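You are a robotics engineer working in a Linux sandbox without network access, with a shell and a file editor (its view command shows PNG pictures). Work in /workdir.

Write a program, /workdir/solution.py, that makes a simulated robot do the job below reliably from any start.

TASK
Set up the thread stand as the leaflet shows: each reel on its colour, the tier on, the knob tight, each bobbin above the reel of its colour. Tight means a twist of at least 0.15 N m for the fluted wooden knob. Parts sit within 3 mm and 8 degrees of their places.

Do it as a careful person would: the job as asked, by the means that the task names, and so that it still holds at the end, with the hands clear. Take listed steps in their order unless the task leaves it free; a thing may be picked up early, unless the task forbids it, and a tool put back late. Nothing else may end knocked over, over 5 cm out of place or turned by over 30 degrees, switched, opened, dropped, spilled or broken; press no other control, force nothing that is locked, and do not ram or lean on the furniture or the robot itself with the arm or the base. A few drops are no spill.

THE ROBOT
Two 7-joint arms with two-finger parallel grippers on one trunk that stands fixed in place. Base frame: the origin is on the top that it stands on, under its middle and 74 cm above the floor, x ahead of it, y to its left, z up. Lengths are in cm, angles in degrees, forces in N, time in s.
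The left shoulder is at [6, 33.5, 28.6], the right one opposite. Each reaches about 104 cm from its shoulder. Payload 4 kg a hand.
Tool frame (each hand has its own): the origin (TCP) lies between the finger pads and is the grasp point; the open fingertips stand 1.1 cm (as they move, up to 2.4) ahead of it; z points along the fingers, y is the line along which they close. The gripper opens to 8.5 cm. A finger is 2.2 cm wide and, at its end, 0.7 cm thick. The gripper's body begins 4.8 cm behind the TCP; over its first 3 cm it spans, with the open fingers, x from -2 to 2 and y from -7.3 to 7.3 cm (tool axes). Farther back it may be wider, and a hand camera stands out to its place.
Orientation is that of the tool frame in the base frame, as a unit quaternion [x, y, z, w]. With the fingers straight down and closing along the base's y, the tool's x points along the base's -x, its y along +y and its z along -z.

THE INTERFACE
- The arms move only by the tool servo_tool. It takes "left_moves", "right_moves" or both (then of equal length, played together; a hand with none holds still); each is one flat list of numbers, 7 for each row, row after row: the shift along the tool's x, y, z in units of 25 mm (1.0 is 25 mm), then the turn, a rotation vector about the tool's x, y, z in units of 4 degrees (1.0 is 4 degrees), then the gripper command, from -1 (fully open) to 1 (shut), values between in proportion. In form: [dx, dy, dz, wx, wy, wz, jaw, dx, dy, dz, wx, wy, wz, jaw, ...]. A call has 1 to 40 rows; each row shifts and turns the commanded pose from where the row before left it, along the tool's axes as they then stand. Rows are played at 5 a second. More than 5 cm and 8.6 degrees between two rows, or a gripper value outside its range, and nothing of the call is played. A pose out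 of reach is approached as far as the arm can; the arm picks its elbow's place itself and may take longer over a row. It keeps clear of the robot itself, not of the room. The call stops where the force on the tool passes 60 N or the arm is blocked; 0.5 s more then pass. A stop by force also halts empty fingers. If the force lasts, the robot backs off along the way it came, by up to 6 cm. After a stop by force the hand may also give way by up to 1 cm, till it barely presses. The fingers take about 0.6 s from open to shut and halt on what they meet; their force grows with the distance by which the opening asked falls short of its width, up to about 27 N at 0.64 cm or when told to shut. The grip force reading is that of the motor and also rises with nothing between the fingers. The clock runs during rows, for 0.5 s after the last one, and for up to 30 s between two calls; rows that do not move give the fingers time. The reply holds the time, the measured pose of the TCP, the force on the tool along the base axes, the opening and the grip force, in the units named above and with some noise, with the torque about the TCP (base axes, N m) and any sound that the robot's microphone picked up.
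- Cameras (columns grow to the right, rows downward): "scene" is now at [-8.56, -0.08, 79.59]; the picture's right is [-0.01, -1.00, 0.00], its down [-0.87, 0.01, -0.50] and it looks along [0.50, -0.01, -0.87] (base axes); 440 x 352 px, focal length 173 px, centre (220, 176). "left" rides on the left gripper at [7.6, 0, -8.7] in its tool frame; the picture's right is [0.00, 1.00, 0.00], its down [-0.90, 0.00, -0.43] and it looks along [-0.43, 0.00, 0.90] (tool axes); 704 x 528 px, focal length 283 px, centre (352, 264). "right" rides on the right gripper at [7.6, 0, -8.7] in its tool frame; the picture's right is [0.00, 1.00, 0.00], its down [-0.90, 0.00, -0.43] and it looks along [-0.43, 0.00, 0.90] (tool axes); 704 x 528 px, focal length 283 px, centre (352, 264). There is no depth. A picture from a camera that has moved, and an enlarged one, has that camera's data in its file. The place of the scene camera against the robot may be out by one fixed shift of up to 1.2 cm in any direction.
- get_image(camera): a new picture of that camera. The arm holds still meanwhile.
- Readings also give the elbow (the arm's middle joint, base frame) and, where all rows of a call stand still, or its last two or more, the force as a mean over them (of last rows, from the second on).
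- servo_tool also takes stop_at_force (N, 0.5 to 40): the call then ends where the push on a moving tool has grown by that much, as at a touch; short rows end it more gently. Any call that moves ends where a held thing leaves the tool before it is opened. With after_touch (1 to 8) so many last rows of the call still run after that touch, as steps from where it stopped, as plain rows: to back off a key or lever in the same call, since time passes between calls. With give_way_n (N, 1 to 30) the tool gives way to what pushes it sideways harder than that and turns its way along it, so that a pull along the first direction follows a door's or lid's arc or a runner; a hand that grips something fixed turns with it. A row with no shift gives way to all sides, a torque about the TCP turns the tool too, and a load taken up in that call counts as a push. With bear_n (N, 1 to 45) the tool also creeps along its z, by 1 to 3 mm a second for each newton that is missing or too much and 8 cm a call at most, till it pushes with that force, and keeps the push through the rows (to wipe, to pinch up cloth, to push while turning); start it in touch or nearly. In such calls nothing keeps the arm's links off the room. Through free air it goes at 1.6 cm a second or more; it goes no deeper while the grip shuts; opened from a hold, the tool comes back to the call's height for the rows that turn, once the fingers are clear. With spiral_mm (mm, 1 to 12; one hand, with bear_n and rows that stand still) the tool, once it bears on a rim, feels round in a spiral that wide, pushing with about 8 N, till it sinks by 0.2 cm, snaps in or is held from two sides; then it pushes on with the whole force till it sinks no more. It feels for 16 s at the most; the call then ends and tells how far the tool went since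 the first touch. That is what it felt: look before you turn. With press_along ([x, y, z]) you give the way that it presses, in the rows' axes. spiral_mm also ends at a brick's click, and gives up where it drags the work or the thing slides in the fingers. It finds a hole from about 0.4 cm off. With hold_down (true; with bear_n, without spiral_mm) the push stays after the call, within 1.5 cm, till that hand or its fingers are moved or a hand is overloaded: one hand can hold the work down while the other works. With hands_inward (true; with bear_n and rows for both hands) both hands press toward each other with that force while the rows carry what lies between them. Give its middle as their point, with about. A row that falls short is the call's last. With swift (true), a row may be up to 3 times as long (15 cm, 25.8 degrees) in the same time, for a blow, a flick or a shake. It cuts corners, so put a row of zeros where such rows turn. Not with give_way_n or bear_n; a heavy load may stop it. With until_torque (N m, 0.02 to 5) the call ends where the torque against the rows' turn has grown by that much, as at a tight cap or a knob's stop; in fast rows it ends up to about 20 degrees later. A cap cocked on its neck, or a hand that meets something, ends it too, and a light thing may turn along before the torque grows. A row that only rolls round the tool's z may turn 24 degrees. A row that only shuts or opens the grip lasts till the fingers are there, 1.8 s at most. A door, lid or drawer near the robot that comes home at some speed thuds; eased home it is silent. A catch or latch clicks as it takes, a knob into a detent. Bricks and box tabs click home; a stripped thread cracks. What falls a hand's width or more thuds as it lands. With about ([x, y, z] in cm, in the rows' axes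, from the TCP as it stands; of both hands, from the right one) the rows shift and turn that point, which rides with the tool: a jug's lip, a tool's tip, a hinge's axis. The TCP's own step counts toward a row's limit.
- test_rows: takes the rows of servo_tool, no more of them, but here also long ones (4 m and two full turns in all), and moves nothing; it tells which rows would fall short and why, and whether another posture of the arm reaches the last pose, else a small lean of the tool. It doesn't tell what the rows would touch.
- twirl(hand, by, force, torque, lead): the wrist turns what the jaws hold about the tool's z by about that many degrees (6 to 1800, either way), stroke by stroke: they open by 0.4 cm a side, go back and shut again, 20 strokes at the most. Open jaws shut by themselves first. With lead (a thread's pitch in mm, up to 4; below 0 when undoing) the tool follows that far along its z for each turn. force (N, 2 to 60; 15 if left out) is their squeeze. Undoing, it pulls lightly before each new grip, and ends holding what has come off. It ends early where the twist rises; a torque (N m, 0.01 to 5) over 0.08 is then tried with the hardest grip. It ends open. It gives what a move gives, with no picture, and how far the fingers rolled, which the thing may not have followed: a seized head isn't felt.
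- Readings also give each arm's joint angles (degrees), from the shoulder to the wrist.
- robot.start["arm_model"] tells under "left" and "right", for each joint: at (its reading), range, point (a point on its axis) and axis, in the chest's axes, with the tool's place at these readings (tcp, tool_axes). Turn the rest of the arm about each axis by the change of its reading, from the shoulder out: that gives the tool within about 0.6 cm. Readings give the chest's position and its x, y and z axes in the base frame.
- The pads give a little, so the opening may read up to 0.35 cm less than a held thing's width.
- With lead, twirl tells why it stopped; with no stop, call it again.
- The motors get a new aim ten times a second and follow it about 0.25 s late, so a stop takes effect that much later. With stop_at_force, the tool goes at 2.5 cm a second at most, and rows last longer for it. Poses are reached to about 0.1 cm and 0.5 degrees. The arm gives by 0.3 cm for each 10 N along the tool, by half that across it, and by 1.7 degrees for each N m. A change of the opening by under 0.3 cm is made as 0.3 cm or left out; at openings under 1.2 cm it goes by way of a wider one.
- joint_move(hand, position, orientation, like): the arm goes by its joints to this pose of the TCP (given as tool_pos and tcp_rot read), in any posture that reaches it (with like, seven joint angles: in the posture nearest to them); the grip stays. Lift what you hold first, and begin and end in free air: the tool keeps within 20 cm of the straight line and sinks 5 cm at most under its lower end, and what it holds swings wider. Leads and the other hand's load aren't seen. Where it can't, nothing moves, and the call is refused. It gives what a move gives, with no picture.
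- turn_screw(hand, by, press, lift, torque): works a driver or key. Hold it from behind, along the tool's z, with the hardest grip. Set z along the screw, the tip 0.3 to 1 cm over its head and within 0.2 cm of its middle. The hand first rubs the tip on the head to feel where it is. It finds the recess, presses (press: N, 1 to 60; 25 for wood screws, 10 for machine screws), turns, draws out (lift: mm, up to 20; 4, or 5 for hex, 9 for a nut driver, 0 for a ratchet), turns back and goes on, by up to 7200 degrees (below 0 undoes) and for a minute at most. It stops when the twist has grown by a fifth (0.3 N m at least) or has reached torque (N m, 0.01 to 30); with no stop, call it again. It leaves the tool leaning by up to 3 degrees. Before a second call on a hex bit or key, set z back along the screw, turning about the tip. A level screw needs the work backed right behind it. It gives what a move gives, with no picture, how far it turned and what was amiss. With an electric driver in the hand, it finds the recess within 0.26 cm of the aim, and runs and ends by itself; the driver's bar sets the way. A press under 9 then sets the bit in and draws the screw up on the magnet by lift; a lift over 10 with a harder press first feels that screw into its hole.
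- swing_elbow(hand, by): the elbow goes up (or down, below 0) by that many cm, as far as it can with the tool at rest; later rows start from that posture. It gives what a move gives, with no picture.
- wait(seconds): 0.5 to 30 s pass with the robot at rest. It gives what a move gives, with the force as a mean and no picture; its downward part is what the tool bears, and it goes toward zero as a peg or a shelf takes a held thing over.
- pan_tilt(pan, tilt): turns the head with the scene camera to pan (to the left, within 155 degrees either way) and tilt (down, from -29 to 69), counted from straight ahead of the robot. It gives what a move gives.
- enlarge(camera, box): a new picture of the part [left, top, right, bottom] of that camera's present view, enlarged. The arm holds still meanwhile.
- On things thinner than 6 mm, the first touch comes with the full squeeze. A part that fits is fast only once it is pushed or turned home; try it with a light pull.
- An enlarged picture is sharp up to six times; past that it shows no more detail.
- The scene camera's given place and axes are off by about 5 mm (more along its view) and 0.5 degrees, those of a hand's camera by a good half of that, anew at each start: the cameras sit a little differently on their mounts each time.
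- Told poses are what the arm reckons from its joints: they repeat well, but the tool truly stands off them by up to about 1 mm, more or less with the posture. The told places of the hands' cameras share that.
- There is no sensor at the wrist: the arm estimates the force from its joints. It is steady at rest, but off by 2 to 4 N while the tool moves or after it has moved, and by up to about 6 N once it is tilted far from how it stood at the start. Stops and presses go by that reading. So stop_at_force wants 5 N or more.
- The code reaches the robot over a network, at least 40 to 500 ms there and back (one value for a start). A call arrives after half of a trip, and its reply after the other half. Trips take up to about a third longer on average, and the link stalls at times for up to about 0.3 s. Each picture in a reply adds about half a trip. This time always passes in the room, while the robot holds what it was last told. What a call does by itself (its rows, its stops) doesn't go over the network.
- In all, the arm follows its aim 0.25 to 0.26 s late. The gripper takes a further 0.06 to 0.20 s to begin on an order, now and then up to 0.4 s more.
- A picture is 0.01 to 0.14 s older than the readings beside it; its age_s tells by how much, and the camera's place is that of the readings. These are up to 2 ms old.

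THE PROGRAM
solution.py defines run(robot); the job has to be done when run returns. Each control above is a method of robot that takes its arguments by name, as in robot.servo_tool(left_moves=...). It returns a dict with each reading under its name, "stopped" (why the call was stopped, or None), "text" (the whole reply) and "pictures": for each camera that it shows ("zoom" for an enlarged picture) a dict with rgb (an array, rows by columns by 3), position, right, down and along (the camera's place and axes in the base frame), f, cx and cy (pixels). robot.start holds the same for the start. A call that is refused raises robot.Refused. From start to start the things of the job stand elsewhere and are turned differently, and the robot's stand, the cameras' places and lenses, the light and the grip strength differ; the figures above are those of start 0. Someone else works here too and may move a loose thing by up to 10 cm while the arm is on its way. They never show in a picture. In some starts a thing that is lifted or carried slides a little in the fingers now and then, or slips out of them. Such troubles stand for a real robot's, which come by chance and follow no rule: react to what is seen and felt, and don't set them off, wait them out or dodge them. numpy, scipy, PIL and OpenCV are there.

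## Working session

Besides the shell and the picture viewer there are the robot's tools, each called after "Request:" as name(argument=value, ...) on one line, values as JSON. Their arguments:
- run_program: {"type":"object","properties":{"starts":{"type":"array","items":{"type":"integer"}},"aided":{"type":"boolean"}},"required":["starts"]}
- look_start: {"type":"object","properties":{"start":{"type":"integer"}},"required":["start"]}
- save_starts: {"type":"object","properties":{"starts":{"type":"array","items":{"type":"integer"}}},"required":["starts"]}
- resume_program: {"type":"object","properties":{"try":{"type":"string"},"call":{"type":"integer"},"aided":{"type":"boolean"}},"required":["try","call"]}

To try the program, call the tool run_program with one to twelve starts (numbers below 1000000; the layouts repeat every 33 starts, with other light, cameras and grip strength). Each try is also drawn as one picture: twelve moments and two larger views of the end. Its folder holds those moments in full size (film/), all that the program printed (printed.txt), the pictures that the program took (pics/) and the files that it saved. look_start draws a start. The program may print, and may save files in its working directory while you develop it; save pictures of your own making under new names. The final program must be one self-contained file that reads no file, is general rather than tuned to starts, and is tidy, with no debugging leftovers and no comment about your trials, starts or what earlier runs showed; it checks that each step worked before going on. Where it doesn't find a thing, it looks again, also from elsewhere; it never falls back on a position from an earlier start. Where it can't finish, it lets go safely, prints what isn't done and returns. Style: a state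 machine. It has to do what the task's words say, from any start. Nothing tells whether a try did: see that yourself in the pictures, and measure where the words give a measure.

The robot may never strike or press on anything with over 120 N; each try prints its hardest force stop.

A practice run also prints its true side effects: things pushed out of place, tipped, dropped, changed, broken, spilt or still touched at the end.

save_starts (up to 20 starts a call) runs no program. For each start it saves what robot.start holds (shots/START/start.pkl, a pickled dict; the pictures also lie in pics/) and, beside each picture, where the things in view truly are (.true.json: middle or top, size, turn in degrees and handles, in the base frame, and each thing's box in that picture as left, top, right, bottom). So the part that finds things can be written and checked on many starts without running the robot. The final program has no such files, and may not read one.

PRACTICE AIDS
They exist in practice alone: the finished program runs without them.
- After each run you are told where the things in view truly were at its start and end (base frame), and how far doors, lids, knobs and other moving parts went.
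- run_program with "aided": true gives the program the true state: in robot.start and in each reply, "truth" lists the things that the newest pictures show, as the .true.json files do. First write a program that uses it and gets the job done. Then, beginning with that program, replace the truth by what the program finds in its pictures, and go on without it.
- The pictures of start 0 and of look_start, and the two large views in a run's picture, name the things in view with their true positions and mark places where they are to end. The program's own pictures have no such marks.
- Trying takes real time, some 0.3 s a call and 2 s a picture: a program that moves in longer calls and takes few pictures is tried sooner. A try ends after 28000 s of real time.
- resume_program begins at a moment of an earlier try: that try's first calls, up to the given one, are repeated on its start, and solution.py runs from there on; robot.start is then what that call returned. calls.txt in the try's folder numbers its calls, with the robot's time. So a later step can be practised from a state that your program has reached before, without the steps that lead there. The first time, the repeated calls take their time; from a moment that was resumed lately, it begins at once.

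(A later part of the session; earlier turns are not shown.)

```bash
cd /workdir && cat src/45_scene.py src/50_arm.py
```

```text
# ----------------------------------------------------------------- the scene

COLOURS = ('green', 'yellow', 'orange', 'red', 'black', 'pink', 'purple', 'blue')


@dataclass(eq=False)
class Part:
    """A part of the kit. While its pose is None it is in a hand or has to be looked for."""
    shape: Shape
    colour: str = ''
    pose: Pose = None
    fitted: bool = False
    last_place: np.ndarray = None
    failed_grips: list = field(default_factory=list)
    decoys: list = field(default_factory=list)

    @property
    def name(self):
        return f'{self.colour} {self.shape.name}'.strip()

    def lose(self, place):
        self.pose, self.fitted, self.last_place = None, False, place


class Obstacles:
    """Distances to the table, the mat, the leaflet and a set of cylinders, less a margin for each."""

    def __init__(self, floor, mat, leaflet, cylinders):
        self.floor, self.mat, self.leaflet = floor, mat, leaflet
        ends = np.array([(a, b) for a, b, _ in cylinders])
        self.centres, self.axes = ends.mean(1), unit(ends[:, 1] - ends[:, 0])
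        self.halves = np.linalg.norm(ends[:, 1] - ends[:, 0], axis=1) / 2
        self.radii = np.array([radius for _, _, radius in cylinders])

    def to_ground(self, points):
        distance = points[:, 2] - self.floor
        if self.mat is not None:
            local = self.mat.local(points)
            over = np.column_stack([abs(local[:, :2]) - MAT_HALF, local[:, 2] - MAT_TOP])
            distance = np.minimum(distance, np.linalg.norm(np.maximum(over, 0), axis=1) + np.minimum(over.max(1), 0))
        return distance - .1

    def to_things(self, points):
        along = points @ self.axes.T - (self.centres * self.axes).sum(1)
        squared = (points ** 2).sum(1)[:, None] - 2 * points @ self.centres.T + (self.centres ** 2).sum(1)
        out, up = np.sqrt(np.maximum(squared - along ** 2, 0)) - self.radii, abs(along) - self.halves
        distance = np.hypot(np.maximum(out, 0), np.maximum(up, 0)) + np.minimum(np.maximum(out, up), 0)
        return np.minimum(distance.min(1) - .12, self.to_leaflet(points))

    def to_leaflet(self, points):
        if self.leaflet is None:
            return points[:, 2] - self.floor
        x, y, z = (self.leaflet.local(points) - on_sheet(0, 0)).T
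        faces = np.array([abs(x) - SHEET_HALF, z * SHEET_SLOPE[1] - y * SHEET_SLOPE[2], -y,
                          z - SHEET_LENGTH * SHEET_SLOPE[2], y - 22])
        beside = np.hypot(np.maximum(faces[0], 0), np.maximum(faces[1:].max(0), 0)) + np.minimum(faces.max(0), 0)
        return beside - .3 - .03 * np.clip(z, 0, 26)

    def clearance(self, spheres, floor=0.):
        points = spheres[:, :3]
        distance = np.minimum(np.minimum(self.to_ground(points), points[:, 2] - floor), self.to_things(points))
        return float((distance - spheres[:, 3]).min())


class Scene:
    """What is known of the table top. Below floor, nothing is known to be free."""

    def __init__(self):
        self.floor = 28.
        self.mat = self.leaflet = self.base = None
        self.patches = []
        self.tier, self.knob = Part(TIER), Part(KNOB)
        self.reels = [Part(REEL, colour) for colour in COLOURS]
        self.bobbins = [Part(BOBBIN, colour) for colour in COLOURS]
        self.parts = self.reels + [self.tier, self.knob] + self.bobbins

    def loose(self):
        return [part for part in self.parts if part.pose is not None and not part.fitted]

    def levels(self, point, margin=0.):
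        """The heights of what a thing may rest on within that margin of the point, the likeliest first."""
        discs = [(self.pose_of(self.tier), TIER.radius, TIER_DISC), (self.base, BASE.radius, BASE_TOP)]
        surfaces = [(np.linalg.norm((point - pose.p)[:2]) - radius, pose.p[2] + top)
                    for pose, radius, top in discs if pose is not None]
        surfaces += [((abs(self.mat.local(point)[:2]) - MAT_HALF).max(), MAT_TOP), (-np.inf, 0.)]
        return [height for outside, height in sorted(surfaces, key=lambda surface: surface[0] > 0) if outside <= margin]

    def seat(self, part):
        """Where the part belongs, in the base's frame."""
        if part.shape is TIER:
            return Pose((0, 0, SHOULDER))
        if part.shape is KNOB:
            return Pose((0, 0, SHOULDER + HUB_TOP - KNOB.bottom))
        index = self.patches.index(part.colour)
        if part.shape is REEL:
            return Pose(PEGS[index] + (BASE_TOP - REEL.bottom) * UP)
        return Pose(PINS[index] + (SHOULDER + TIER_DISC - BOBBIN.bottom) * UP)

    def pose_of(self, part):
        return self.base @ self.seat(part) if part.fitted else part.pose

    def stand_shape(self):
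        """The stand as it is by now, in the base's frame, with the edges of its upper level."""
        shape = Shape('stand', BASE.radius, 0., STUD_TOP, .4)
        shape.include(BASE, np.zeros(3), edges=not self.tier.fitted)
        for part in self.parts:
            if part.fitted:
                at = self.seat(part).p
                shape.include(part.shape, at, edges=part is self.tier)
                if part.shape is (BOBBIN if self.tier.fitted else REEL):
                    shape.ring(part.shape.radius, at[2] + part.shape.top, at)
        return shape

    def cylinders(self, without=()):
        def stack(pose, *layers, at=np.zeros(3)):
            return [(pose.apply(at + low * UP), pose.apply(at + high * UP), radius) for radius, low, high in layers]

        found = stack(Pose(), (8, 0, 70))
        for shoulder in SHOULDERS.values():
            found += stack(Pose(shoulder * [1, 1, 0]), (7, 0, 20))
        if self.mat is not None:
            found += stack(self.mat, (.45, 0, 1.1), at=MAT_PEG)
        if self.base is not None:
            found += stack(self.base, (BASE.radius, 0, BASE_TOP), (1.6, BASE_TOP, SHOULDER),
                           (.85, SHOULDER, SPIGOT_TOP), (.3, SPIGOT_TOP, STUD_TOP))
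            for peg in PEGS:
                found += stack(self.base, (.3, BASE_TOP, PEG_TOP), at=peg)
        for part in self.parts:
            pose, shape = self.pose_of(part), part.shape
            if pose is None or part in without:
                continue
            if shape is TIER:
                found += stack(pose, (TIER.radius, 0, TIER_DISC), (HUB_RADIUS, TIER_DISC, HUB_TOP))
                for pin in PINS:
                    found += stack(pose, (.25, TIER_DISC, PIN_TOP), at=pin)
            else:
                found += stack(pose, (shape.radius, shape.bottom, shape.top))
        return found
# ------------------------------------------------------------------ the arms

PARKING = {'left': Pose((34, 60, 41), frame(43)), 'right': Pose((34, -60, 41), frame(-43))}
ELBOW_UP = {'left': [-43, 10, 0, 80, 0, 90, 0], 'right': [43, 10, 0, 80, 0, 90, 0]}
TOUCH_FORCE = 7.
TALLEST_LOOSE = MAT_TOP + 2 * REEL.top


class Trouble(Exception):
    """A step did not go as it should."""


def jaw_for(opening):
    return float(np.clip(1 - 2 * opening / FULL_OPENING, -1, 1))


class Arm:
    """One arm with its hand and camera. It keeps track of the pose that it was last told."""

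    def __init__(self, robot, side):
        self.robot, self.side = robot, side
        self.reply = robot.start
        self.told = self.tool
        self.camera = self.tool.inverse() @ View(robot.start['pictures'][side]).told
        self.lens = View(robot.start['pictures'][side])
        self.mount, self.gain = Pose(), 1.
        self.jaw = -1.
        self.parked = False
        self.load = self.held = None

    def reading(self, name):
        return np.array(self.reply[f'{self.side}_{name}'], float)

    @property
    def tool(self):
        return Pose(self.reading('tool_pos'), Rotation.from_quat(self.reading('tcp_rot')).as_matrix())

    @property
    def opening(self):
        return float(self.reading('gripper_width'))

    def azimuth(self, point):
        return bearing(point - SHOULDERS[self.side])

    def call(self, control, **arguments):
        """Calls a control that moves the arm by itself."""
        self.reply = getattr(self.robot, control)(hand=self.side, **arguments)
        self.told, self.parked = self.tool, False

    def play(self, poses, **options):
        """Goes through the poses, a row each. Tells whether it was stopped."""
        self.parked = False
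        for begin in range(0, len(poses), 40):
            rows, travelled = [], 0.
            for pose in poses[begin:begin + 40]:
                step = self.told.inverse() @ pose
                rows += [*step.p / 2.5, *Rotation.from_matrix(step.R).as_rotvec(degrees=True) / 4, self.jaw]
                self.told, travelled = pose, travelled + np.linalg.norm(step.p)
            self.reply = self.robot.servo_tool(**{f'{self.side}_moves': [float(x) for x in rows]}, **options)
            if self.reply['stopped']:
                self.told = self.tool
                return True
            trust = 1. if options.get('bear_n') or self.told.gap(self.tool)[0] > .6 else min(.3 + travelled / 60, .8)
            self.told = blend(self.told, self.tool, trust)
        return False

    def move(self, goal, step=2., **options):
        """Goes straight to the goal. Tells whether it was stopped."""
        distance, angle = self.told.gap(goal)
        count = int(np.ceil(max(distance / step, angle / 6, 1)))
        return self.play([blend(self.told, goal, (i + 1) / count) for i in range(count)], **options)

    def settle(self, goal, tolerance=.06, tries=4):
        """Goes to a goal nearby, and corrects what the joints' friction leaves."""
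        for _ in range(tries):
            self.move(goal, 1.)
            if np.linalg.norm(self.tool.p - goal.p) < tolerance:
                break

    def set_opening(self, opening):
        self.jaw = jaw_for(opening)
        self.play([self.told] * 2)

    def holds(self):
        return self.load is not None and self.opening > .5

    def let_go(self, gap):
        self.set_opening(max(self.opening, grip_width(self.load.shape, self.held.axis[1])) + 2 * gap)
        self.load = None

    def load_points(self):
        return None if self.load is None else self.held.apply(self.load.shape.body)

    def unfold(self):
        """From whatever posture it starts in, to the parking place with the elbow up."""
        goal = PARKING[self.side]
        self.move(Pose((*self.tool.p[:2], goal.p[2] + 1), self.tool.R), 4.)
        self.call('joint_move', position=goal.p.tolist(), like=ELBOW_UP[self.side],
                  orientation=Rotation.from_matrix(goal.R).as_quat().tolist())
        self.parked = True

    def look(self, points=None):
        """A view that just takes in these points, or the camera's whole view."""
        if points is None:
            return View(self.robot.get_image(camera=self.side)['pictures'][self.side], self.mount, self.gain)
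        lens = self.lens
        lens.camera = self.tool @ self.camera @ self.mount
        uv = np.clip(lens.project(points), 0, lens.size)
        size = lens.size * np.clip((np.ptp(uv, axis=0) / lens.size).max(), 1 / 6, 1)
        corner = np.clip((uv.min(0) + uv.max(0) - size) / 2, 0, lens.size - size)
        reply = self.robot.enlarge(camera=self.side, box=[int(round(x)) for x in (*corner, *(corner + size))])
        return View(reply['pictures']['zoom'], self.mount, self.gain)

    def unhidden(self, view, load=True):
        """The view without what the fingers and their load cover."""
        covers = finger_bodies(self.tool, self.opening)
        if load and self.load is not None:
            covers += bodies(self.load.shape, self.tool @ self.held)
        return view.behind(covers)


def blend(a, b, share):
    turning = Rotation.from_matrix(a.R.T @ b.R).as_rotvec()
    return Pose(a.p + share * (b.p - a.p), a.R @ Rotation.from_rotvec(share * turning).as_matrix())


def sweep(arm, start, goal, step, arc=False):
    """Poses from start to goal, on a line or on an arc about the shoulder, without winding up the wrist."""
    shoulder = SHOULDERS[arm.side]

    def coordinates(pose):
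        azimuth, (heading, tilt, roll) = arm.azimuth(pose.p), frame_angles(pose.R)
        return np.array([*pose.p, np.linalg.norm((pose.p - shoulder)[:2]), azimuth,
                         azimuth + wrap(heading - azimuth), tilt, roll])

    a, b = coordinates(start), coordinates(goal)
    _, _, rise, out, swept = (b - a)[:5]
    length = np.linalg.norm([rise, out, np.radians(swept) * max(a[3], b[3])] if arc else goal.p - start.p)
    count = int(np.ceil(max(length / step, np.abs(b[5:] - a[5:]).sum() / 7.5, 1)))
    poses = []
    for share in np.arange(1, count + 1) / count:
        x, y, z, reach, azimuth, *angles = a + share * (b - a)
        if arc:
            x, y, _ = shoulder + reach * towards(azimuth)
        poses.append(Pose((x, y, z), frame(*angles)))
    return poses


class Space:
    """Tells where an arm, with what it carries, can be and how it gets there."""

    def __init__(self, arm, scene, without=()):
        self.arm = arm
        self.obstacles = Obstacles(scene.floor, scene.mat, scene.leaflet, scene.cylinders(without))

    def strain(self, tool):
        return posture(self.arm.side, tool)[2]

    def clearance(self, tool, opening, load=None, floor=0.):
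        """The least room round the hand, the arm and the load's points (tool frame)."""
        spheres = hand_spheres(round(opening, 1))
        if load is not None:
            spheres = np.vstack([spheres, np.column_stack([load, np.zeros(len(load))])])
        spheres = np.column_stack([tool.apply(spheres[:, :3]), spheres[:, 3]])
        wrist, elbow, _ = posture(self.arm.side, tool)
        links = arm_points(self.arm.side, wrist, elbow)
        return min(self.obstacles.clearance(spheres, floor), self.obstacles.to_leaflet(links).min() - LINK_RADIUS)

    def route(self, start, goal, opening, load=None, step=3.5):
        """Poses that go up, across and down at the lowest height that is clear, or None."""
        room = min(self.clearance(start, opening, load), self.clearance(goal, opening, load))
        strain = max(self.strain(start), self.strain(goal), 1.) + .06

        def clear(poses, needed, floor=0.):
            return all(self.strain(pose) <= strain and self.clearance(pose, opening, load, floor) >= needed
                       for pose in poses)

        needs = (min(room - .05, 1.),) if start.gap(goal)[0] < 3 else (1.2, TALLEST_LOOSE)
        if clear(sweep(self.arm, start, goal, 1.), *needs):
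            return sweep(self.arm, start, goal, step)
        low, high = sorted([start.p[2], goal.p[2]])
        for z, arc in itertools.product(sorted([high, *np.arange(low + 1.5, 44, 1.5)]), (False, True)):
            over_start, over_goal = (Pose((*pose.p[:2], max(z, pose.p[2])), pose.R) for pose in (start, goal))
            legs = [(start, over_start, False), (over_start, over_goal, arc), (over_goal, goal, False)]
            if (clear([over_start, over_goal] + sweep(self.arm, over_start, over_goal, 1.2, arc), 1.2, TALLEST_LOOSE)
                    and clear(sweep(self.arm, start, over_start, 1.2) + sweep(self.arm, over_goal, goal, 1.2),
                              min(room, 0) - .1)):
                return [pose for a, b, on_arc in legs for pose in sweep(self.arm, a, b, step, on_arc) + [b]]
        return None
```

```bash
cd /workdir && cat src/55_finding.py src/60_planning.py
```

```text
# ------------------------------------------------------------ finding things


def find_mat_roughly(view):
    """The dark green rectangle in the head's view, as (contrast, pose)."""
    xs, ys = np.arange(-20., 130), np.arange(-100., 100)
    uv = view.project(grid(xs, ys, [MAT_TOP])).reshape(len(xs), len(ys), 2).astype(np.float32)
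    tone = np.log(cv2.remap(view.rgb, uv[..., 0], uv[..., 1], cv2.INTER_LINEAR, borderValue=(110, 100, 90)) + 4)
    matlike = 3 * np.clip(tone[..., 1] - tone[..., 0], -.1, .3) - np.maximum(tone.mean(2), 3.8)
    offsets, found = grid(span(40, 1), span(40, 1)), []
    for yaw in range(0, 180, 2):
        outside = (abs(offsets @ turn(UP, yaw))[:, :2] - MAT_HALF).max(1).reshape(81, 81)
        inner, outer = np.clip(.5 - outside, 0, 1) * (outside > -4), np.clip(.5 + outside, 0, 1) * (outside < 4)
        contrast = cv2.filter2D(matlike, -1, (inner / inner.sum() - outer / outer.sum()).astype(np.float32))
        i, j = np.unravel_index(contrast.argmax(), contrast.shape)
        found.append((float(contrast[i, j]), Pose((xs[i], ys[j], 0), turn(UP, yaw))))
    return max(found, key=first)


def locate(views, shape, poses, shifts, cell, free=RESTING, count=90, keep=1):
    """The pose that suits the pictures best, starting from these, as (support, pose)."""
    found = []
    reaches = [reach for reach in (.9, .6, .4, .25, .15, .1, .06, .04, .03) if reach < 2 * cell][:6]
    for _, pose in search(views, shape, poses, shifts, cell, count)[:keep]:
        pose = refine(views, shape, pose, free, reaches)
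        scores, counts = np.array([support(view, shape, pose) for view in views]).T
        found.append((float(scores @ counts / max(counts.sum(), 1)), pose))
    return max(found, key=first)


def find_mat(views, rough):
    poses = [rough.turned(turn(UP, yaw)) for yaw in span(4, .7)]
    return locate(views, MAT, poses, grid(span(4, .3), span(4, .3)), .3, count=150)


def find_leaflet(views, mat):
    """It stands beside one of the mat's long sides and faces it."""
    poses = [mat @ Pose(R=turn(UP, side)) @ Pose((0, MAT_HALF[1] + 9.5, 0), turn(UP, yaw))
             for side in (0, 180) for yaw in span(27, 1.5)]
    shifts = grid(span(16, .5), span(7, .35)) @ mat.R.T
    return locate(views, LEAFLET, poses, shifts, .25, count=120, keep=3)


def find_disc(views, shape, near, shifts, cell=.3):
    """The base or the tier, standing level, but for a multiple of 45 degrees."""
    poses = [near.turned(turn(UP, yaw)) for yaw in np.arange(-22.5, 22.5, 15 * cell)]
    return locate(views, shape, poses, shifts, cell, count=160, keep=2)


WOOD = np.array([160., 130., 96.])
HUES = {'red': 2, 'orange': 25, 'yellow': 50, 'green': 130, 'blue': 221, 'purple': 267, 'pink': 337}


def colour_gain(views, base):
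    """The gain that gives the base's wood its true colour in these views of one camera."""
    return WOOD / np.median(np.vstack([view.colours(base.apply(circle(3.2, BASE_TOP, 24))) for view in views]), axis=0)


def colour_of(shape, samples):
    """The colour that a part of this shape has by these samples ('' for the knob), or None if it can be none."""
    if len(samples) < 5:
        return None
    chroma = samples[:, 0] - samples[:, 1:].mean(1) + .866j * (samples[:, 1] - samples[:, 2])
    vivid = abs(chroma) >= np.percentile(abs(chroma), 55)
    hue, strength = np.angle(chroma[vivid].mean(), deg=True), abs(chroma[vivid].mean())
    saturation, shade = strength / samples[vivid].max(1).mean(), np.percentile(samples.mean(1), 40)
    if shape is KNOB:
        return '' if abs(hue - 22) < 9 and .2 < saturation < .62 and strength < 75 and shade < 115 else None
    if np.median(abs(chroma)) < 11:
        return 'black' if shade < 70 else None
    name = min(HUES, key=lambda name: abs(wrap(hue - HUES[name])))
    needed = (.5, 55) if name in ('orange', 'yellow') else (.22, 26)
    return name if abs(wrap(hue - HUES[name])) < 14 and saturation > needed[0] and strength > needed[1] else None


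def read_patches(views, stand, base):
    """The colour round each peg, or None where it doesn't show."""
    names = []
    for peg in PEGS:
        ring = peg + circle(1.55, BASE_TOP + .05, 24)
        samples = [view.colours(base.apply(ring[stand.visible(ring, base.local(view.camera.p))])) for view in views]
        names.append(colour_of(REEL, np.vstack(samples)))
    return names


@dataclass
class Sighting:
    shape: Shape
    colour: str
    pose: Pose
    score: float
    weight: float


def resting_axes(shape):
    """The directions in which a part's axis may point while it rests or leans on something."""
    leans = {REEL: ((90, 180, 12), (70, 360, 20)), BOBBIN: ((90, 180, 15), (45, 360, 24)),
             KNOB: ((90, 360, 15), (180, 360, 360))}[shape]
    return [UP] + [towards(azimuth, lean) for lean, period, step in leans for azimuth in range(0, period, step)]


def seeds(view, centre, reach):
    """Pixels near centre where a patch of a part's size stands out from what lies round it."""
    offsets = span(reach + 4, .2)
    points = (centre * [1, 1, 0] + grid(offsets, offsets, [2.])).reshape(len(offsets), -1, 3)
    uv = view.project(points).astype(np.float32)
    tone = cv2.remap(view.blurred(max(.7, .08 * view.scale(centre))), uv[..., 0], uv[..., 1], cv2.INTER_LINEAR,
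                     borderMode=cv2.BORDER_REFLECT)
    levels = np.clip(100 * (tone - 3.2), 0, 255).astype(np.uint8)
    difference = (levels.astype(np.float32) - cv2.medianBlur(levels, 41)) / 100
    contrast = np.linalg.norm(difference - .6 * difference.mean(2, keepdims=True), axis=2) * view.shows(uv)
    contrast = cv2.morphologyEx(contrast, cv2.MORPH_OPEN, np.ones((3, 3)))
    contrast = cv2.GaussianBlur(contrast, (0, 0), 2.2)
    peaks = (contrast >= cv2.dilate(contrast, np.ones((9, 9)))) & (contrast > .07)
    peaks &= np.hypot(offsets[:, None], offsets) < reach
    return uv[peaks][np.argsort(-contrast[peaks])][:60].astype(float)


def rest(scene, view, shape, pose):
    """The pose laid onto what bears the part, where the picture leaves that open."""
    distance = np.linalg.norm(view.camera.p - pose.p)
    axis = pose.axis if shape is KNOB or pose.axis[2] > 0 else -pose.axis
    lean = between(axis, UP)
    stable = min((0, 90, 180), key=lambda angle: abs(angle - lean))
    if abs(lean - stable) < 2 + distance / 8:
        axis = towards(bearing(axis), stable)
    heights = np.array(scene.levels(pose.p, shape.top + shape.radius)) + shape.drop(axis)
    likeliest = scene.levels(pose.p)[0] + shape.drop(axis)
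    height = heights[np.argmin(abs(heights - pose.p[2]) + .01 * distance * (heights != likeliest))]
    if abs(height - pose.p[2]) > .2 + .025 * distance:
        return Pose(pose.p, swing(UP, axis))
    pose = Pose(view.at_height(view.project(pose.p), height), swing(UP, axis))
    return refine([view], shape, pose, RESTING, (.08, .04))


def judge(view, shape, pose):
    """The sighting of a part at that pose, or None if edges or colour speak against it."""
    score, count = support(view, shape, pose)
    skin = shape.skin[(unit(pose.local(view.camera.p) - shape.skin) * shape.normals).sum(1) > .45]
    colour = colour_of(shape, view.colours(pose.apply(skin)))
    if score > .48 and colour is not None:
        return Sighting(shape, colour, pose, score, (score - .35) * count * shape.spacing)
    return None


def sight(scene, view, shape, pose):
    return judge(view, shape, rest(scene, view, shape, refine([view], shape, pose, FREE, (.2, .12, .08, .05, .04))))


def identify(scene, view, uv, shapes, levels=(None,)):
    """The part that shows best near that pixel, or None."""
    found = []
    for shape, level in itertools.product(shapes, levels):
        if level is None:
            level = scene.levels(view.at_height(uv, 2.))[0]
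        poses = [Pose(view.at_height(uv, level + shape.drop(axis)), swing(UP, axis)) for axis in resting_axes(shape)]
        reach = shape.top + .6
        matches = search([view], shape, poses, grid(span(reach, .12), span(reach, .12)), .11, 60)
        found += [sight(scene, view, shape, pose) for score, pose in matches[:3]
                  if score > max(.3, matches[0][0] - .12)]
    return max(filter(None, found), key=lambda entry: entry.weight, default=None)


def distinct(found):
    """Of sightings that take up the same place, the best; the best come first."""
    kept = []
    for entry in sorted(found, key=lambda entry: -entry.weight):
        if all(np.linalg.norm((entry.pose.p - other.pose.p)[:2]) > .7 * (entry.shape.radius + other.shape.radius)
               for other in kept):
            kept.append(entry)
    return kept


def spot_parts(scene, view, centre, reach):
    """The small parts that the view shows on the mat and the table within reach of centre."""
    covers = bodies(BASE, scene.base)
    covers.append(scene.leaflet.apply([on_sheet(x, up) for x in (-SHEET_HALF, SHEET_HALF) for up in (0, 29)]))
    for part in scene.parts:
        if part.fitted or (part is scene.tier and part.pose is not None):
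            covers += bodies(part.shape, scene.pose_of(part))
    clear = view.behind(covers)
    found, left = [], clear
    for uv in seeds(clear, centre, reach):
        entry = identify(scene, view, uv, (REEL, BOBBIN, KNOB)) if left.shows(uv) else None
        if entry is not None and clear.shows(view.project(entry.pose.p)):
            found.append(entry)
            left = left.behind(bodies(entry.shape, entry.pose, 0.))
    return found


def spot_on_stand(scene, view, part):
    """A part that has fallen onto the stand."""
    tops = [BASE_TOP, BASE_TOP + 2 * REEL.top] + [SHOULDER + TIER_DISC] * scene.tier.fitted
    clear = view.behind([body for other in scene.parts if other.fitted and other.colour == part.colour
                         for body in bodies(other.shape, scene.pose_of(other))])
    found = [identify(scene, view, uv, (part.shape,), scene.base.p[2] + np.array(tops))
             for uv in seeds(clear, scene.base.p, 12)]
    return [entry for entry in found if entry is not None and entry.colour == part.colour and entry.score > .58
            and clear.shows(view.project(entry.pose.p))]


def note(scene, found):
    """Takes sightings into the scene. Only a clear one moves a part far. Returns the parts that were seen."""
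    seen = []
    for entry in distinct(found):
        part = next(part for part in scene.parts if (part.shape, part.colour) == (entry.shape, entry.colour))
        if part.fitted or part in seen:
            continue
        near = part.pose is not None and np.linalg.norm(part.pose.p - entry.pose.p) < 2.5
        doubted = any(np.linalg.norm(place - entry.pose.p) < 1.5 for place in part.decoys)
        if near or entry.score > .78 or (part.pose is None and not doubted):
            part.pose = entry.pose
            seen.append(part)
    return seen


def polish(view, shape, pose, tool):
    """The pose of a held part, from one that may be off by a few mm, as (support, pose)."""
    ray = unit(pose.p - view.camera.p)
    poses = [pose.turned(turn(tool.R[:, 1], angle)).shifted(depth * ray)
             for angle in span(4, 2) for depth in span(.6, .15)]
    shifts = grid(span(.45, .035), span(.14, .035)) @ [unit(np.cross(ray, tool.R[:, 1])), tool.R[:, 1], ray]
    poses = [refine([view], shape, pose, FREE, (.06, .04, .03, .02, .02))
             for _, pose in search([view], shape, poses, shifts, .04, 200)[:6]]
    return max(((support(view, shape, pose, .03)[0], pose) for pose in poses), key=first)


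def find_held(view, shape, expected, tool):
    """A part between the fingers, where it may have slid and turned, as (support, pose)."""
    best = polish(view, shape, expected, tool)
    if best[0] < .7:
        poses = [expected.turned(turn(tool.R[:, 1], angle)) for angle in span(30 if shape is TIER else 90, 6)]
        if shape is not TIER:
            poses += [Pose(expected.p, tool.R @ swing(UP, turn([0, 1, 0], angle) @ towards(90, skew)))
                      for skew in (-70, -50, -30, 30, 50, 70, 90) for angle in range(0, 360, 20)]
        shifts = grid(span(1.8, .1), [0], span(2.4, .15)) @ tool.R.T
        _, pose = locate([view], shape, poses, shifts, .12, FREE, keep=4)
        best = max(best, polish(view, shape, pose, tool), key=first)
    if shape is TIER:
        turns = [best[1] @ Pose(R=turn(UP, yaw)) for yaw in (0, 45)]
        return best[0], max(turns, key=lambda pose: support(view, HOLE, pose, .08)[0])
    return best
# ------------------------------------------------------------------ planning


@dataclass(frozen=True)
class Handling:
    """How a kind of part is held, set down and fitted."""
    width: float      # between the pads
    hold: float       # where on its axis the pads go
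    bites: tuple      # how far the fingertips go past that point
    fall: float       # how far it may fall when it is let go
    entry: float      # how far it slides down from the tip of its peg to its seat


HANDLING = {
    REEL: Handling(2.68, 1., (.7, .35), .15, PEG_TOP - BASE_TOP),
    BOBBIN: Handling(2.05, .25, (.6, .3), .45, PIN_TOP - TIER_DISC),
    KNOB: Handling(3.3, .2, (.7, .35), .15, STUD_TOP - SHOULDER - HUB_TOP),
    TIER: Handling(3.2, 1.75, (.65, .3), .15, STUD_TOP - SHOULDER),
}
TWO_ENDED = REEL, BOBBIN
SEAT_GAP, FREE_GAP, LIFT = .28, .6, 5.8
LYING_COST = 4.


@dataclass
class Grip:
    arm: Arm
    tool: Pose
    opening: float

    @property
    def hover(self):
        return self.tool.shifted(1.5 * UP - 5.5 * self.tool.axis)


def grip_width(shape, skew):
    """How wide a part is between the pads; skew is the cosine between its axis and their closing line."""
    return HANDLING[shape].width * np.sqrt(max(1 - skew ** 2, 0)) + (shape.top - shape.bottom) * abs(skew)


def skew_cost(shape, skew):
    """The pads square a slight skew up. They may also take a part by its ends, and a bobbin anyhow."""
    if abs(skew) < .35:
        return 6 * abs(skew)
    return 2.5 if shape is BOBBIN or abs(skew) > .97 else np.inf


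def squared_up(held):
    """The pose that a part takes between the pads as they close."""
    if abs(held.axis[1]) > .35:
        return held
    return Pose(held.p * [1, 0, 1], swing(held.axis, held.axis * [1, 0, 1]) @ held.R)


def lean_cost(shape, lean):
    """The cost of letting a part go at that lean. A bobbin drops flat from a fair lean."""
    lean = min(lean, 180 - lean) if shape in TWO_ENDED else lean
    if shape is BOBBIN:
        return float(np.interp(lean, (0, 30, 45), (0, 1, LYING_COST + 1)))
    if lean < 4:
        return lean / 10
    return LYING_COST if abs(lean - 90) < 5 else 2 * LYING_COST if lean > 176 else np.inf


def strain_cost(strain):
    return np.inf if strain > 1.06 else 3 * max(strain - .7, 0) + 40 * max(strain - .97, 0)


def room_cost(room):
    return np.inf if room < 0 else 2 * max(.4 - room, 0)


def way_in(space, start, tool, opening):
    """The cost of the room that the hand has on its straight way from start to the tool's pose."""
    cost = room_cost(space.clearance(tool, opening))
    for share in 1, .1, .25, .45, .7:
        if cost == np.inf or space.clearance(blend(tool, start, share), opening) < max(2 * share - 1.2, 0):
            return np.inf
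    return cost if space.strain(start) < 1.06 else np.inf


def cheapest(options, assess):
    """The result with the least cost, as (cost, result). Each option comes with a lower bound of its cost."""
    best = np.inf, None
    for bound, *option in sorted(options, key=first):
        if bound >= best[0]:
            break
        extra, result = assess(*option)
        if bound + extra < best[0]:
            best = bound + extra, result
    return best


def upright_tilts(shape, held):
    """The tool's tilts that bring a held part's axis nearest to upright, each with that end's direction."""
    for end in (1, -1) if shape in TWO_ENDED else (1,):
        axis = end * held.axis
        yield wrap(180 - np.degrees(np.arctan2(axis[0], axis[2]))), axis


def stances(shape, held):
    """Ways to set a held part down on the origin, heading along x, as (cost, tool), the cheapest first."""
    spheres, found = hand_spheres(round(grip_width(shape, held.axis[1]) + 2 * FREE_GAP, 1)), []
    for tilt in [tilt for tilt, _ in upright_tilts(shape, held) if -60 < tilt < 75] + [*np.arange(-60, 75, 7.5)]:
        R = frame(0, tilt)
        cost = lean_cost(shape, between(R @ held.axis, UP)) + (tilt / 50) ** 2
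        if cost < np.inf:
            tool = Pose(shape.drop(R @ held.axis) * UP - R @ held.p, R)
            fall = max(.15 - (tool.apply(spheres[:, :3])[:, 2] - spheres[:, 3]).min(), 0)
            if fall <= HANDLING[shape].fall:
                found.append((cost + 2 * fall, tool.shifted(fall * UP)))
    return sorted(found, key=first)


class Planner:
    """Chooses grips, and places for a part, in the scene as it is known now."""

    def __init__(self, scene, arms, part, without=()):
        self.scene, self.arms, self.part = scene, arms, part
        self.shape, self.handling = part.shape, HANDLING[part.shape]
        self.spaces = {arm: Space(arm, scene, without=without) for arm in arms}
        self.emptied = {arm: Space(arm, scene, without=[part, *without]) for arm in arms}

    def seating(self, arm, held, keep=None):
        """The tool's pose that puts the held part on its seat, as (cost, tool); keep is a heading to stay near."""
        seat, space, options = self.scene.base @ self.scene.seat(self.part), self.emptied[arm], []
        for tilt, axis in upright_tilts(self.shape, held):
            if abs(axis[1]) > .12 or not (abs(tilt) < 8 if self.shape is KNOB else -25 < tilt < 40):
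                continue
            R = swing(frame(0, tilt) @ axis, UP) @ frame(0, tilt)
            shown = Pose(-R @ held.p, R)
            if self.shape is TIER:
                headings = seat.yaw - (shown @ held).yaw + np.arange(0, 360, 90)
            else:
                headings = (seat.yaw if keep is None else keep) + np.arange(0, 360, 11.25)
            for heading in headings:
                tool = Pose(seat.p, turn(UP, heading)) @ shown
                turning = tool.gap(arm.told)[1] / 400 if keep is None else abs(wrap(heading - keep)) / 15
                options.append((strain_cost(space.strain(tool)) + (tilt / 25) ** 2 + turning, tool))
        opening = self.handling.width + 2 * SEAT_GAP
        return cheapest(options, lambda tool: (room_cost(space.clearance(tool, opening)), tool))

    def fitters(self):
        """The arms that can fit the part when they hold it from above."""
        depth = self.handling.hold - min(self.handling.bites) + tip_length(self.handling.width)
        held = Pose((0, 0, depth), frame(0))
        return [arm for arm in self.arms if self.seating(arm, held)[1] is not None] or self.arms

    def staging(self, arm, held, start, away=None):
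        """The tool's pose that sets the held part down on the mat, in easy reach and with room round it."""
        space, shape = self.emptied[arm], self.shape
        inside = MAT_HALF - shape.radius - (0 if shape is TIER else 2.5)
        spots = self.scene.mat.apply(grid(*(np.linspace(-half, half, int(half) + 1) for half in inside), [MAT_TOP]))
        rooms = space.obstacles.to_things(spots + .5 * UP) - shape.radius
        if away is not None:
            rooms = np.minimum(rooms, np.linalg.norm((spots - away)[:, :2], axis=1) - 6)
        fitters, places = self.fitters(), []
        for spot, room in zip(spots[rooms > .8], rooms[rooms > .8]):
            reach = min(strain_cost(posture(fitter.side, Pose(spot + 3 * UP, frame(fitter.azimuth(spot))))[2])
                        for fitter in fitters)
            cost = np.linalg.norm((spot - start)[:2]) / 25 + .5 * max(4.5 - room, 0) + min(2 * reach, 6)
            places.append((cost, spot, room))
        opening = grip_width(shape, held.axis[1]) + 2 * FREE_GAP

        def assess(spot, stance, lying):
            turned = []
            for offset in span(135, 15):
                tool = Pose(spot, turn(UP, arm.azimuth(spot) + offset)) @ stance
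                across = abs(wrap(bearing(tool.R @ held.axis) - arm.azimuth(spot), 180))
                turned.append((strain_cost(space.strain(tool)) + tool.gap(arm.told)[1] / 300 + lying * across / 45, tool))
            return cheapest(turned, lambda tool: (way_in(space, tool.shifted(LIFT * UP), tool, opening), tool))

        options = [(cost + place + (cost >= LYING_COST) * .5 * max(8 - room, 0), spot, stance, cost >= LYING_COST)
                   for cost, stance in stances(shape, held)[:6]
                   for place, spot, room in sorted(places, key=first)[:80:2]]
        return cheapest(options, assess)

    def attitudes(self, arm):
        """Tool axes with a level closing line, each with the cost of the part's skew to that line."""
        pose = self.part.pose
        headings = [(arm.azimuth(pose.p) + offset, []) for offset in span(150, 15)]
        tilts = [0, -12, -25, 12, 25, 35, 45, 55, 62]
        if 4 < pose.lean < 176:
            headings += [(bearing(pose.axis) + side, []) for side in (90, 270)]
            headings += [(bearing(pose.axis) + side, [sign * wrap(pose.lean, 180), -52, -45, -38, -31, 30, 40, 50, 68])
                         for side, sign in ((0, -1), (180, 1))]
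        for heading, further in headings:
            cost = skew_cost(self.shape, pose.axis @ towards(heading + 90))
            for tilt in tilts + further if cost < np.inf else []:
                if -55 < tilt < 70:
                    yield cost, frame(heading, tilt)

    def holds(self, R):
        """Poses of the tool with these axes that hold the part, each with a cost."""
        pose, handling = self.part.pose, self.handling
        nearer_end = np.clip(-2 * pose.axis @ R[:, 2], -1, 1) if self.shape in TWO_ENDED else 1
        length = tip_length(grip_width(self.shape, pose.axis @ R[:, 1]))
        for (bite_cost, bite), shift in itertools.product(zip((0, .3), handling.bites), (0, .4, -.4, .7, -.7)):
            point = pose.p + handling.hold * nearer_end * pose.axis
            yield bite_cost + 2 * shift ** 2, Pose(point + R @ [shift, 0, bite - length], R)

    def grip(self, to_seat=True, present=None):
        """The best grip, with a view to where the part can go from there, as (cost, grip).

        With present, an arm that hovers over the part, it keeps to that arm and near to its attitude.
        """
        pose, outlooks, options = self.part.pose, {}, []

        def outlook(arm, held):
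            key = arm, *np.round([*held.p, *held.axis], 1)
            if key not in outlooks:
                staged = 3 + min((cost for cost, _ in stances(self.shape, held)), default=np.inf)
                outlooks[key] = min(self.seating(arm, held)[0] if to_seat else np.inf, staged)
            return outlooks[key]

        def assess(arm, tool):
            space = (self.spaces if self.shape is TIER else self.emptied)[arm]
            width = grip_width(self.shape, pose.axis @ tool.R[:, 1])
            grips = [(cost, Grip(arm, tool, width + 2 * gap)) for cost, gap in ((0, FREE_GAP), (.6, .3))]
            return cheapest(grips, lambda grip: (way_in(space, grip.hover, tool, grip.opening), grip))

        def best_hold(arm, R):
            return cheapest([(cost + outlook(arm, squared_up(tool.inverse() @ pose)), arm, tool)
                             for cost, tool in self.holds(R)], assess)

        for arm in self.arms if present is None else [present]:
            for cost, R in self.attitudes(arm):
                cost += strain_cost(self.spaces[arm].strain(next(self.holds(R))[1])) + (between(R[:, 2], -UP) / 50) ** 2
                cost += .4 * arm.parked + Pose(R=R).gap(arm.told)[1] / (400 if present is None else 30)
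                cost += sum(2 for side, failed in self.part.failed_grips
                            if side == arm.side and Pose(R=R).gap(failed)[1] < 20)
                options.append((cost, arm, R))
        return cheapest(options, best_hold)
```

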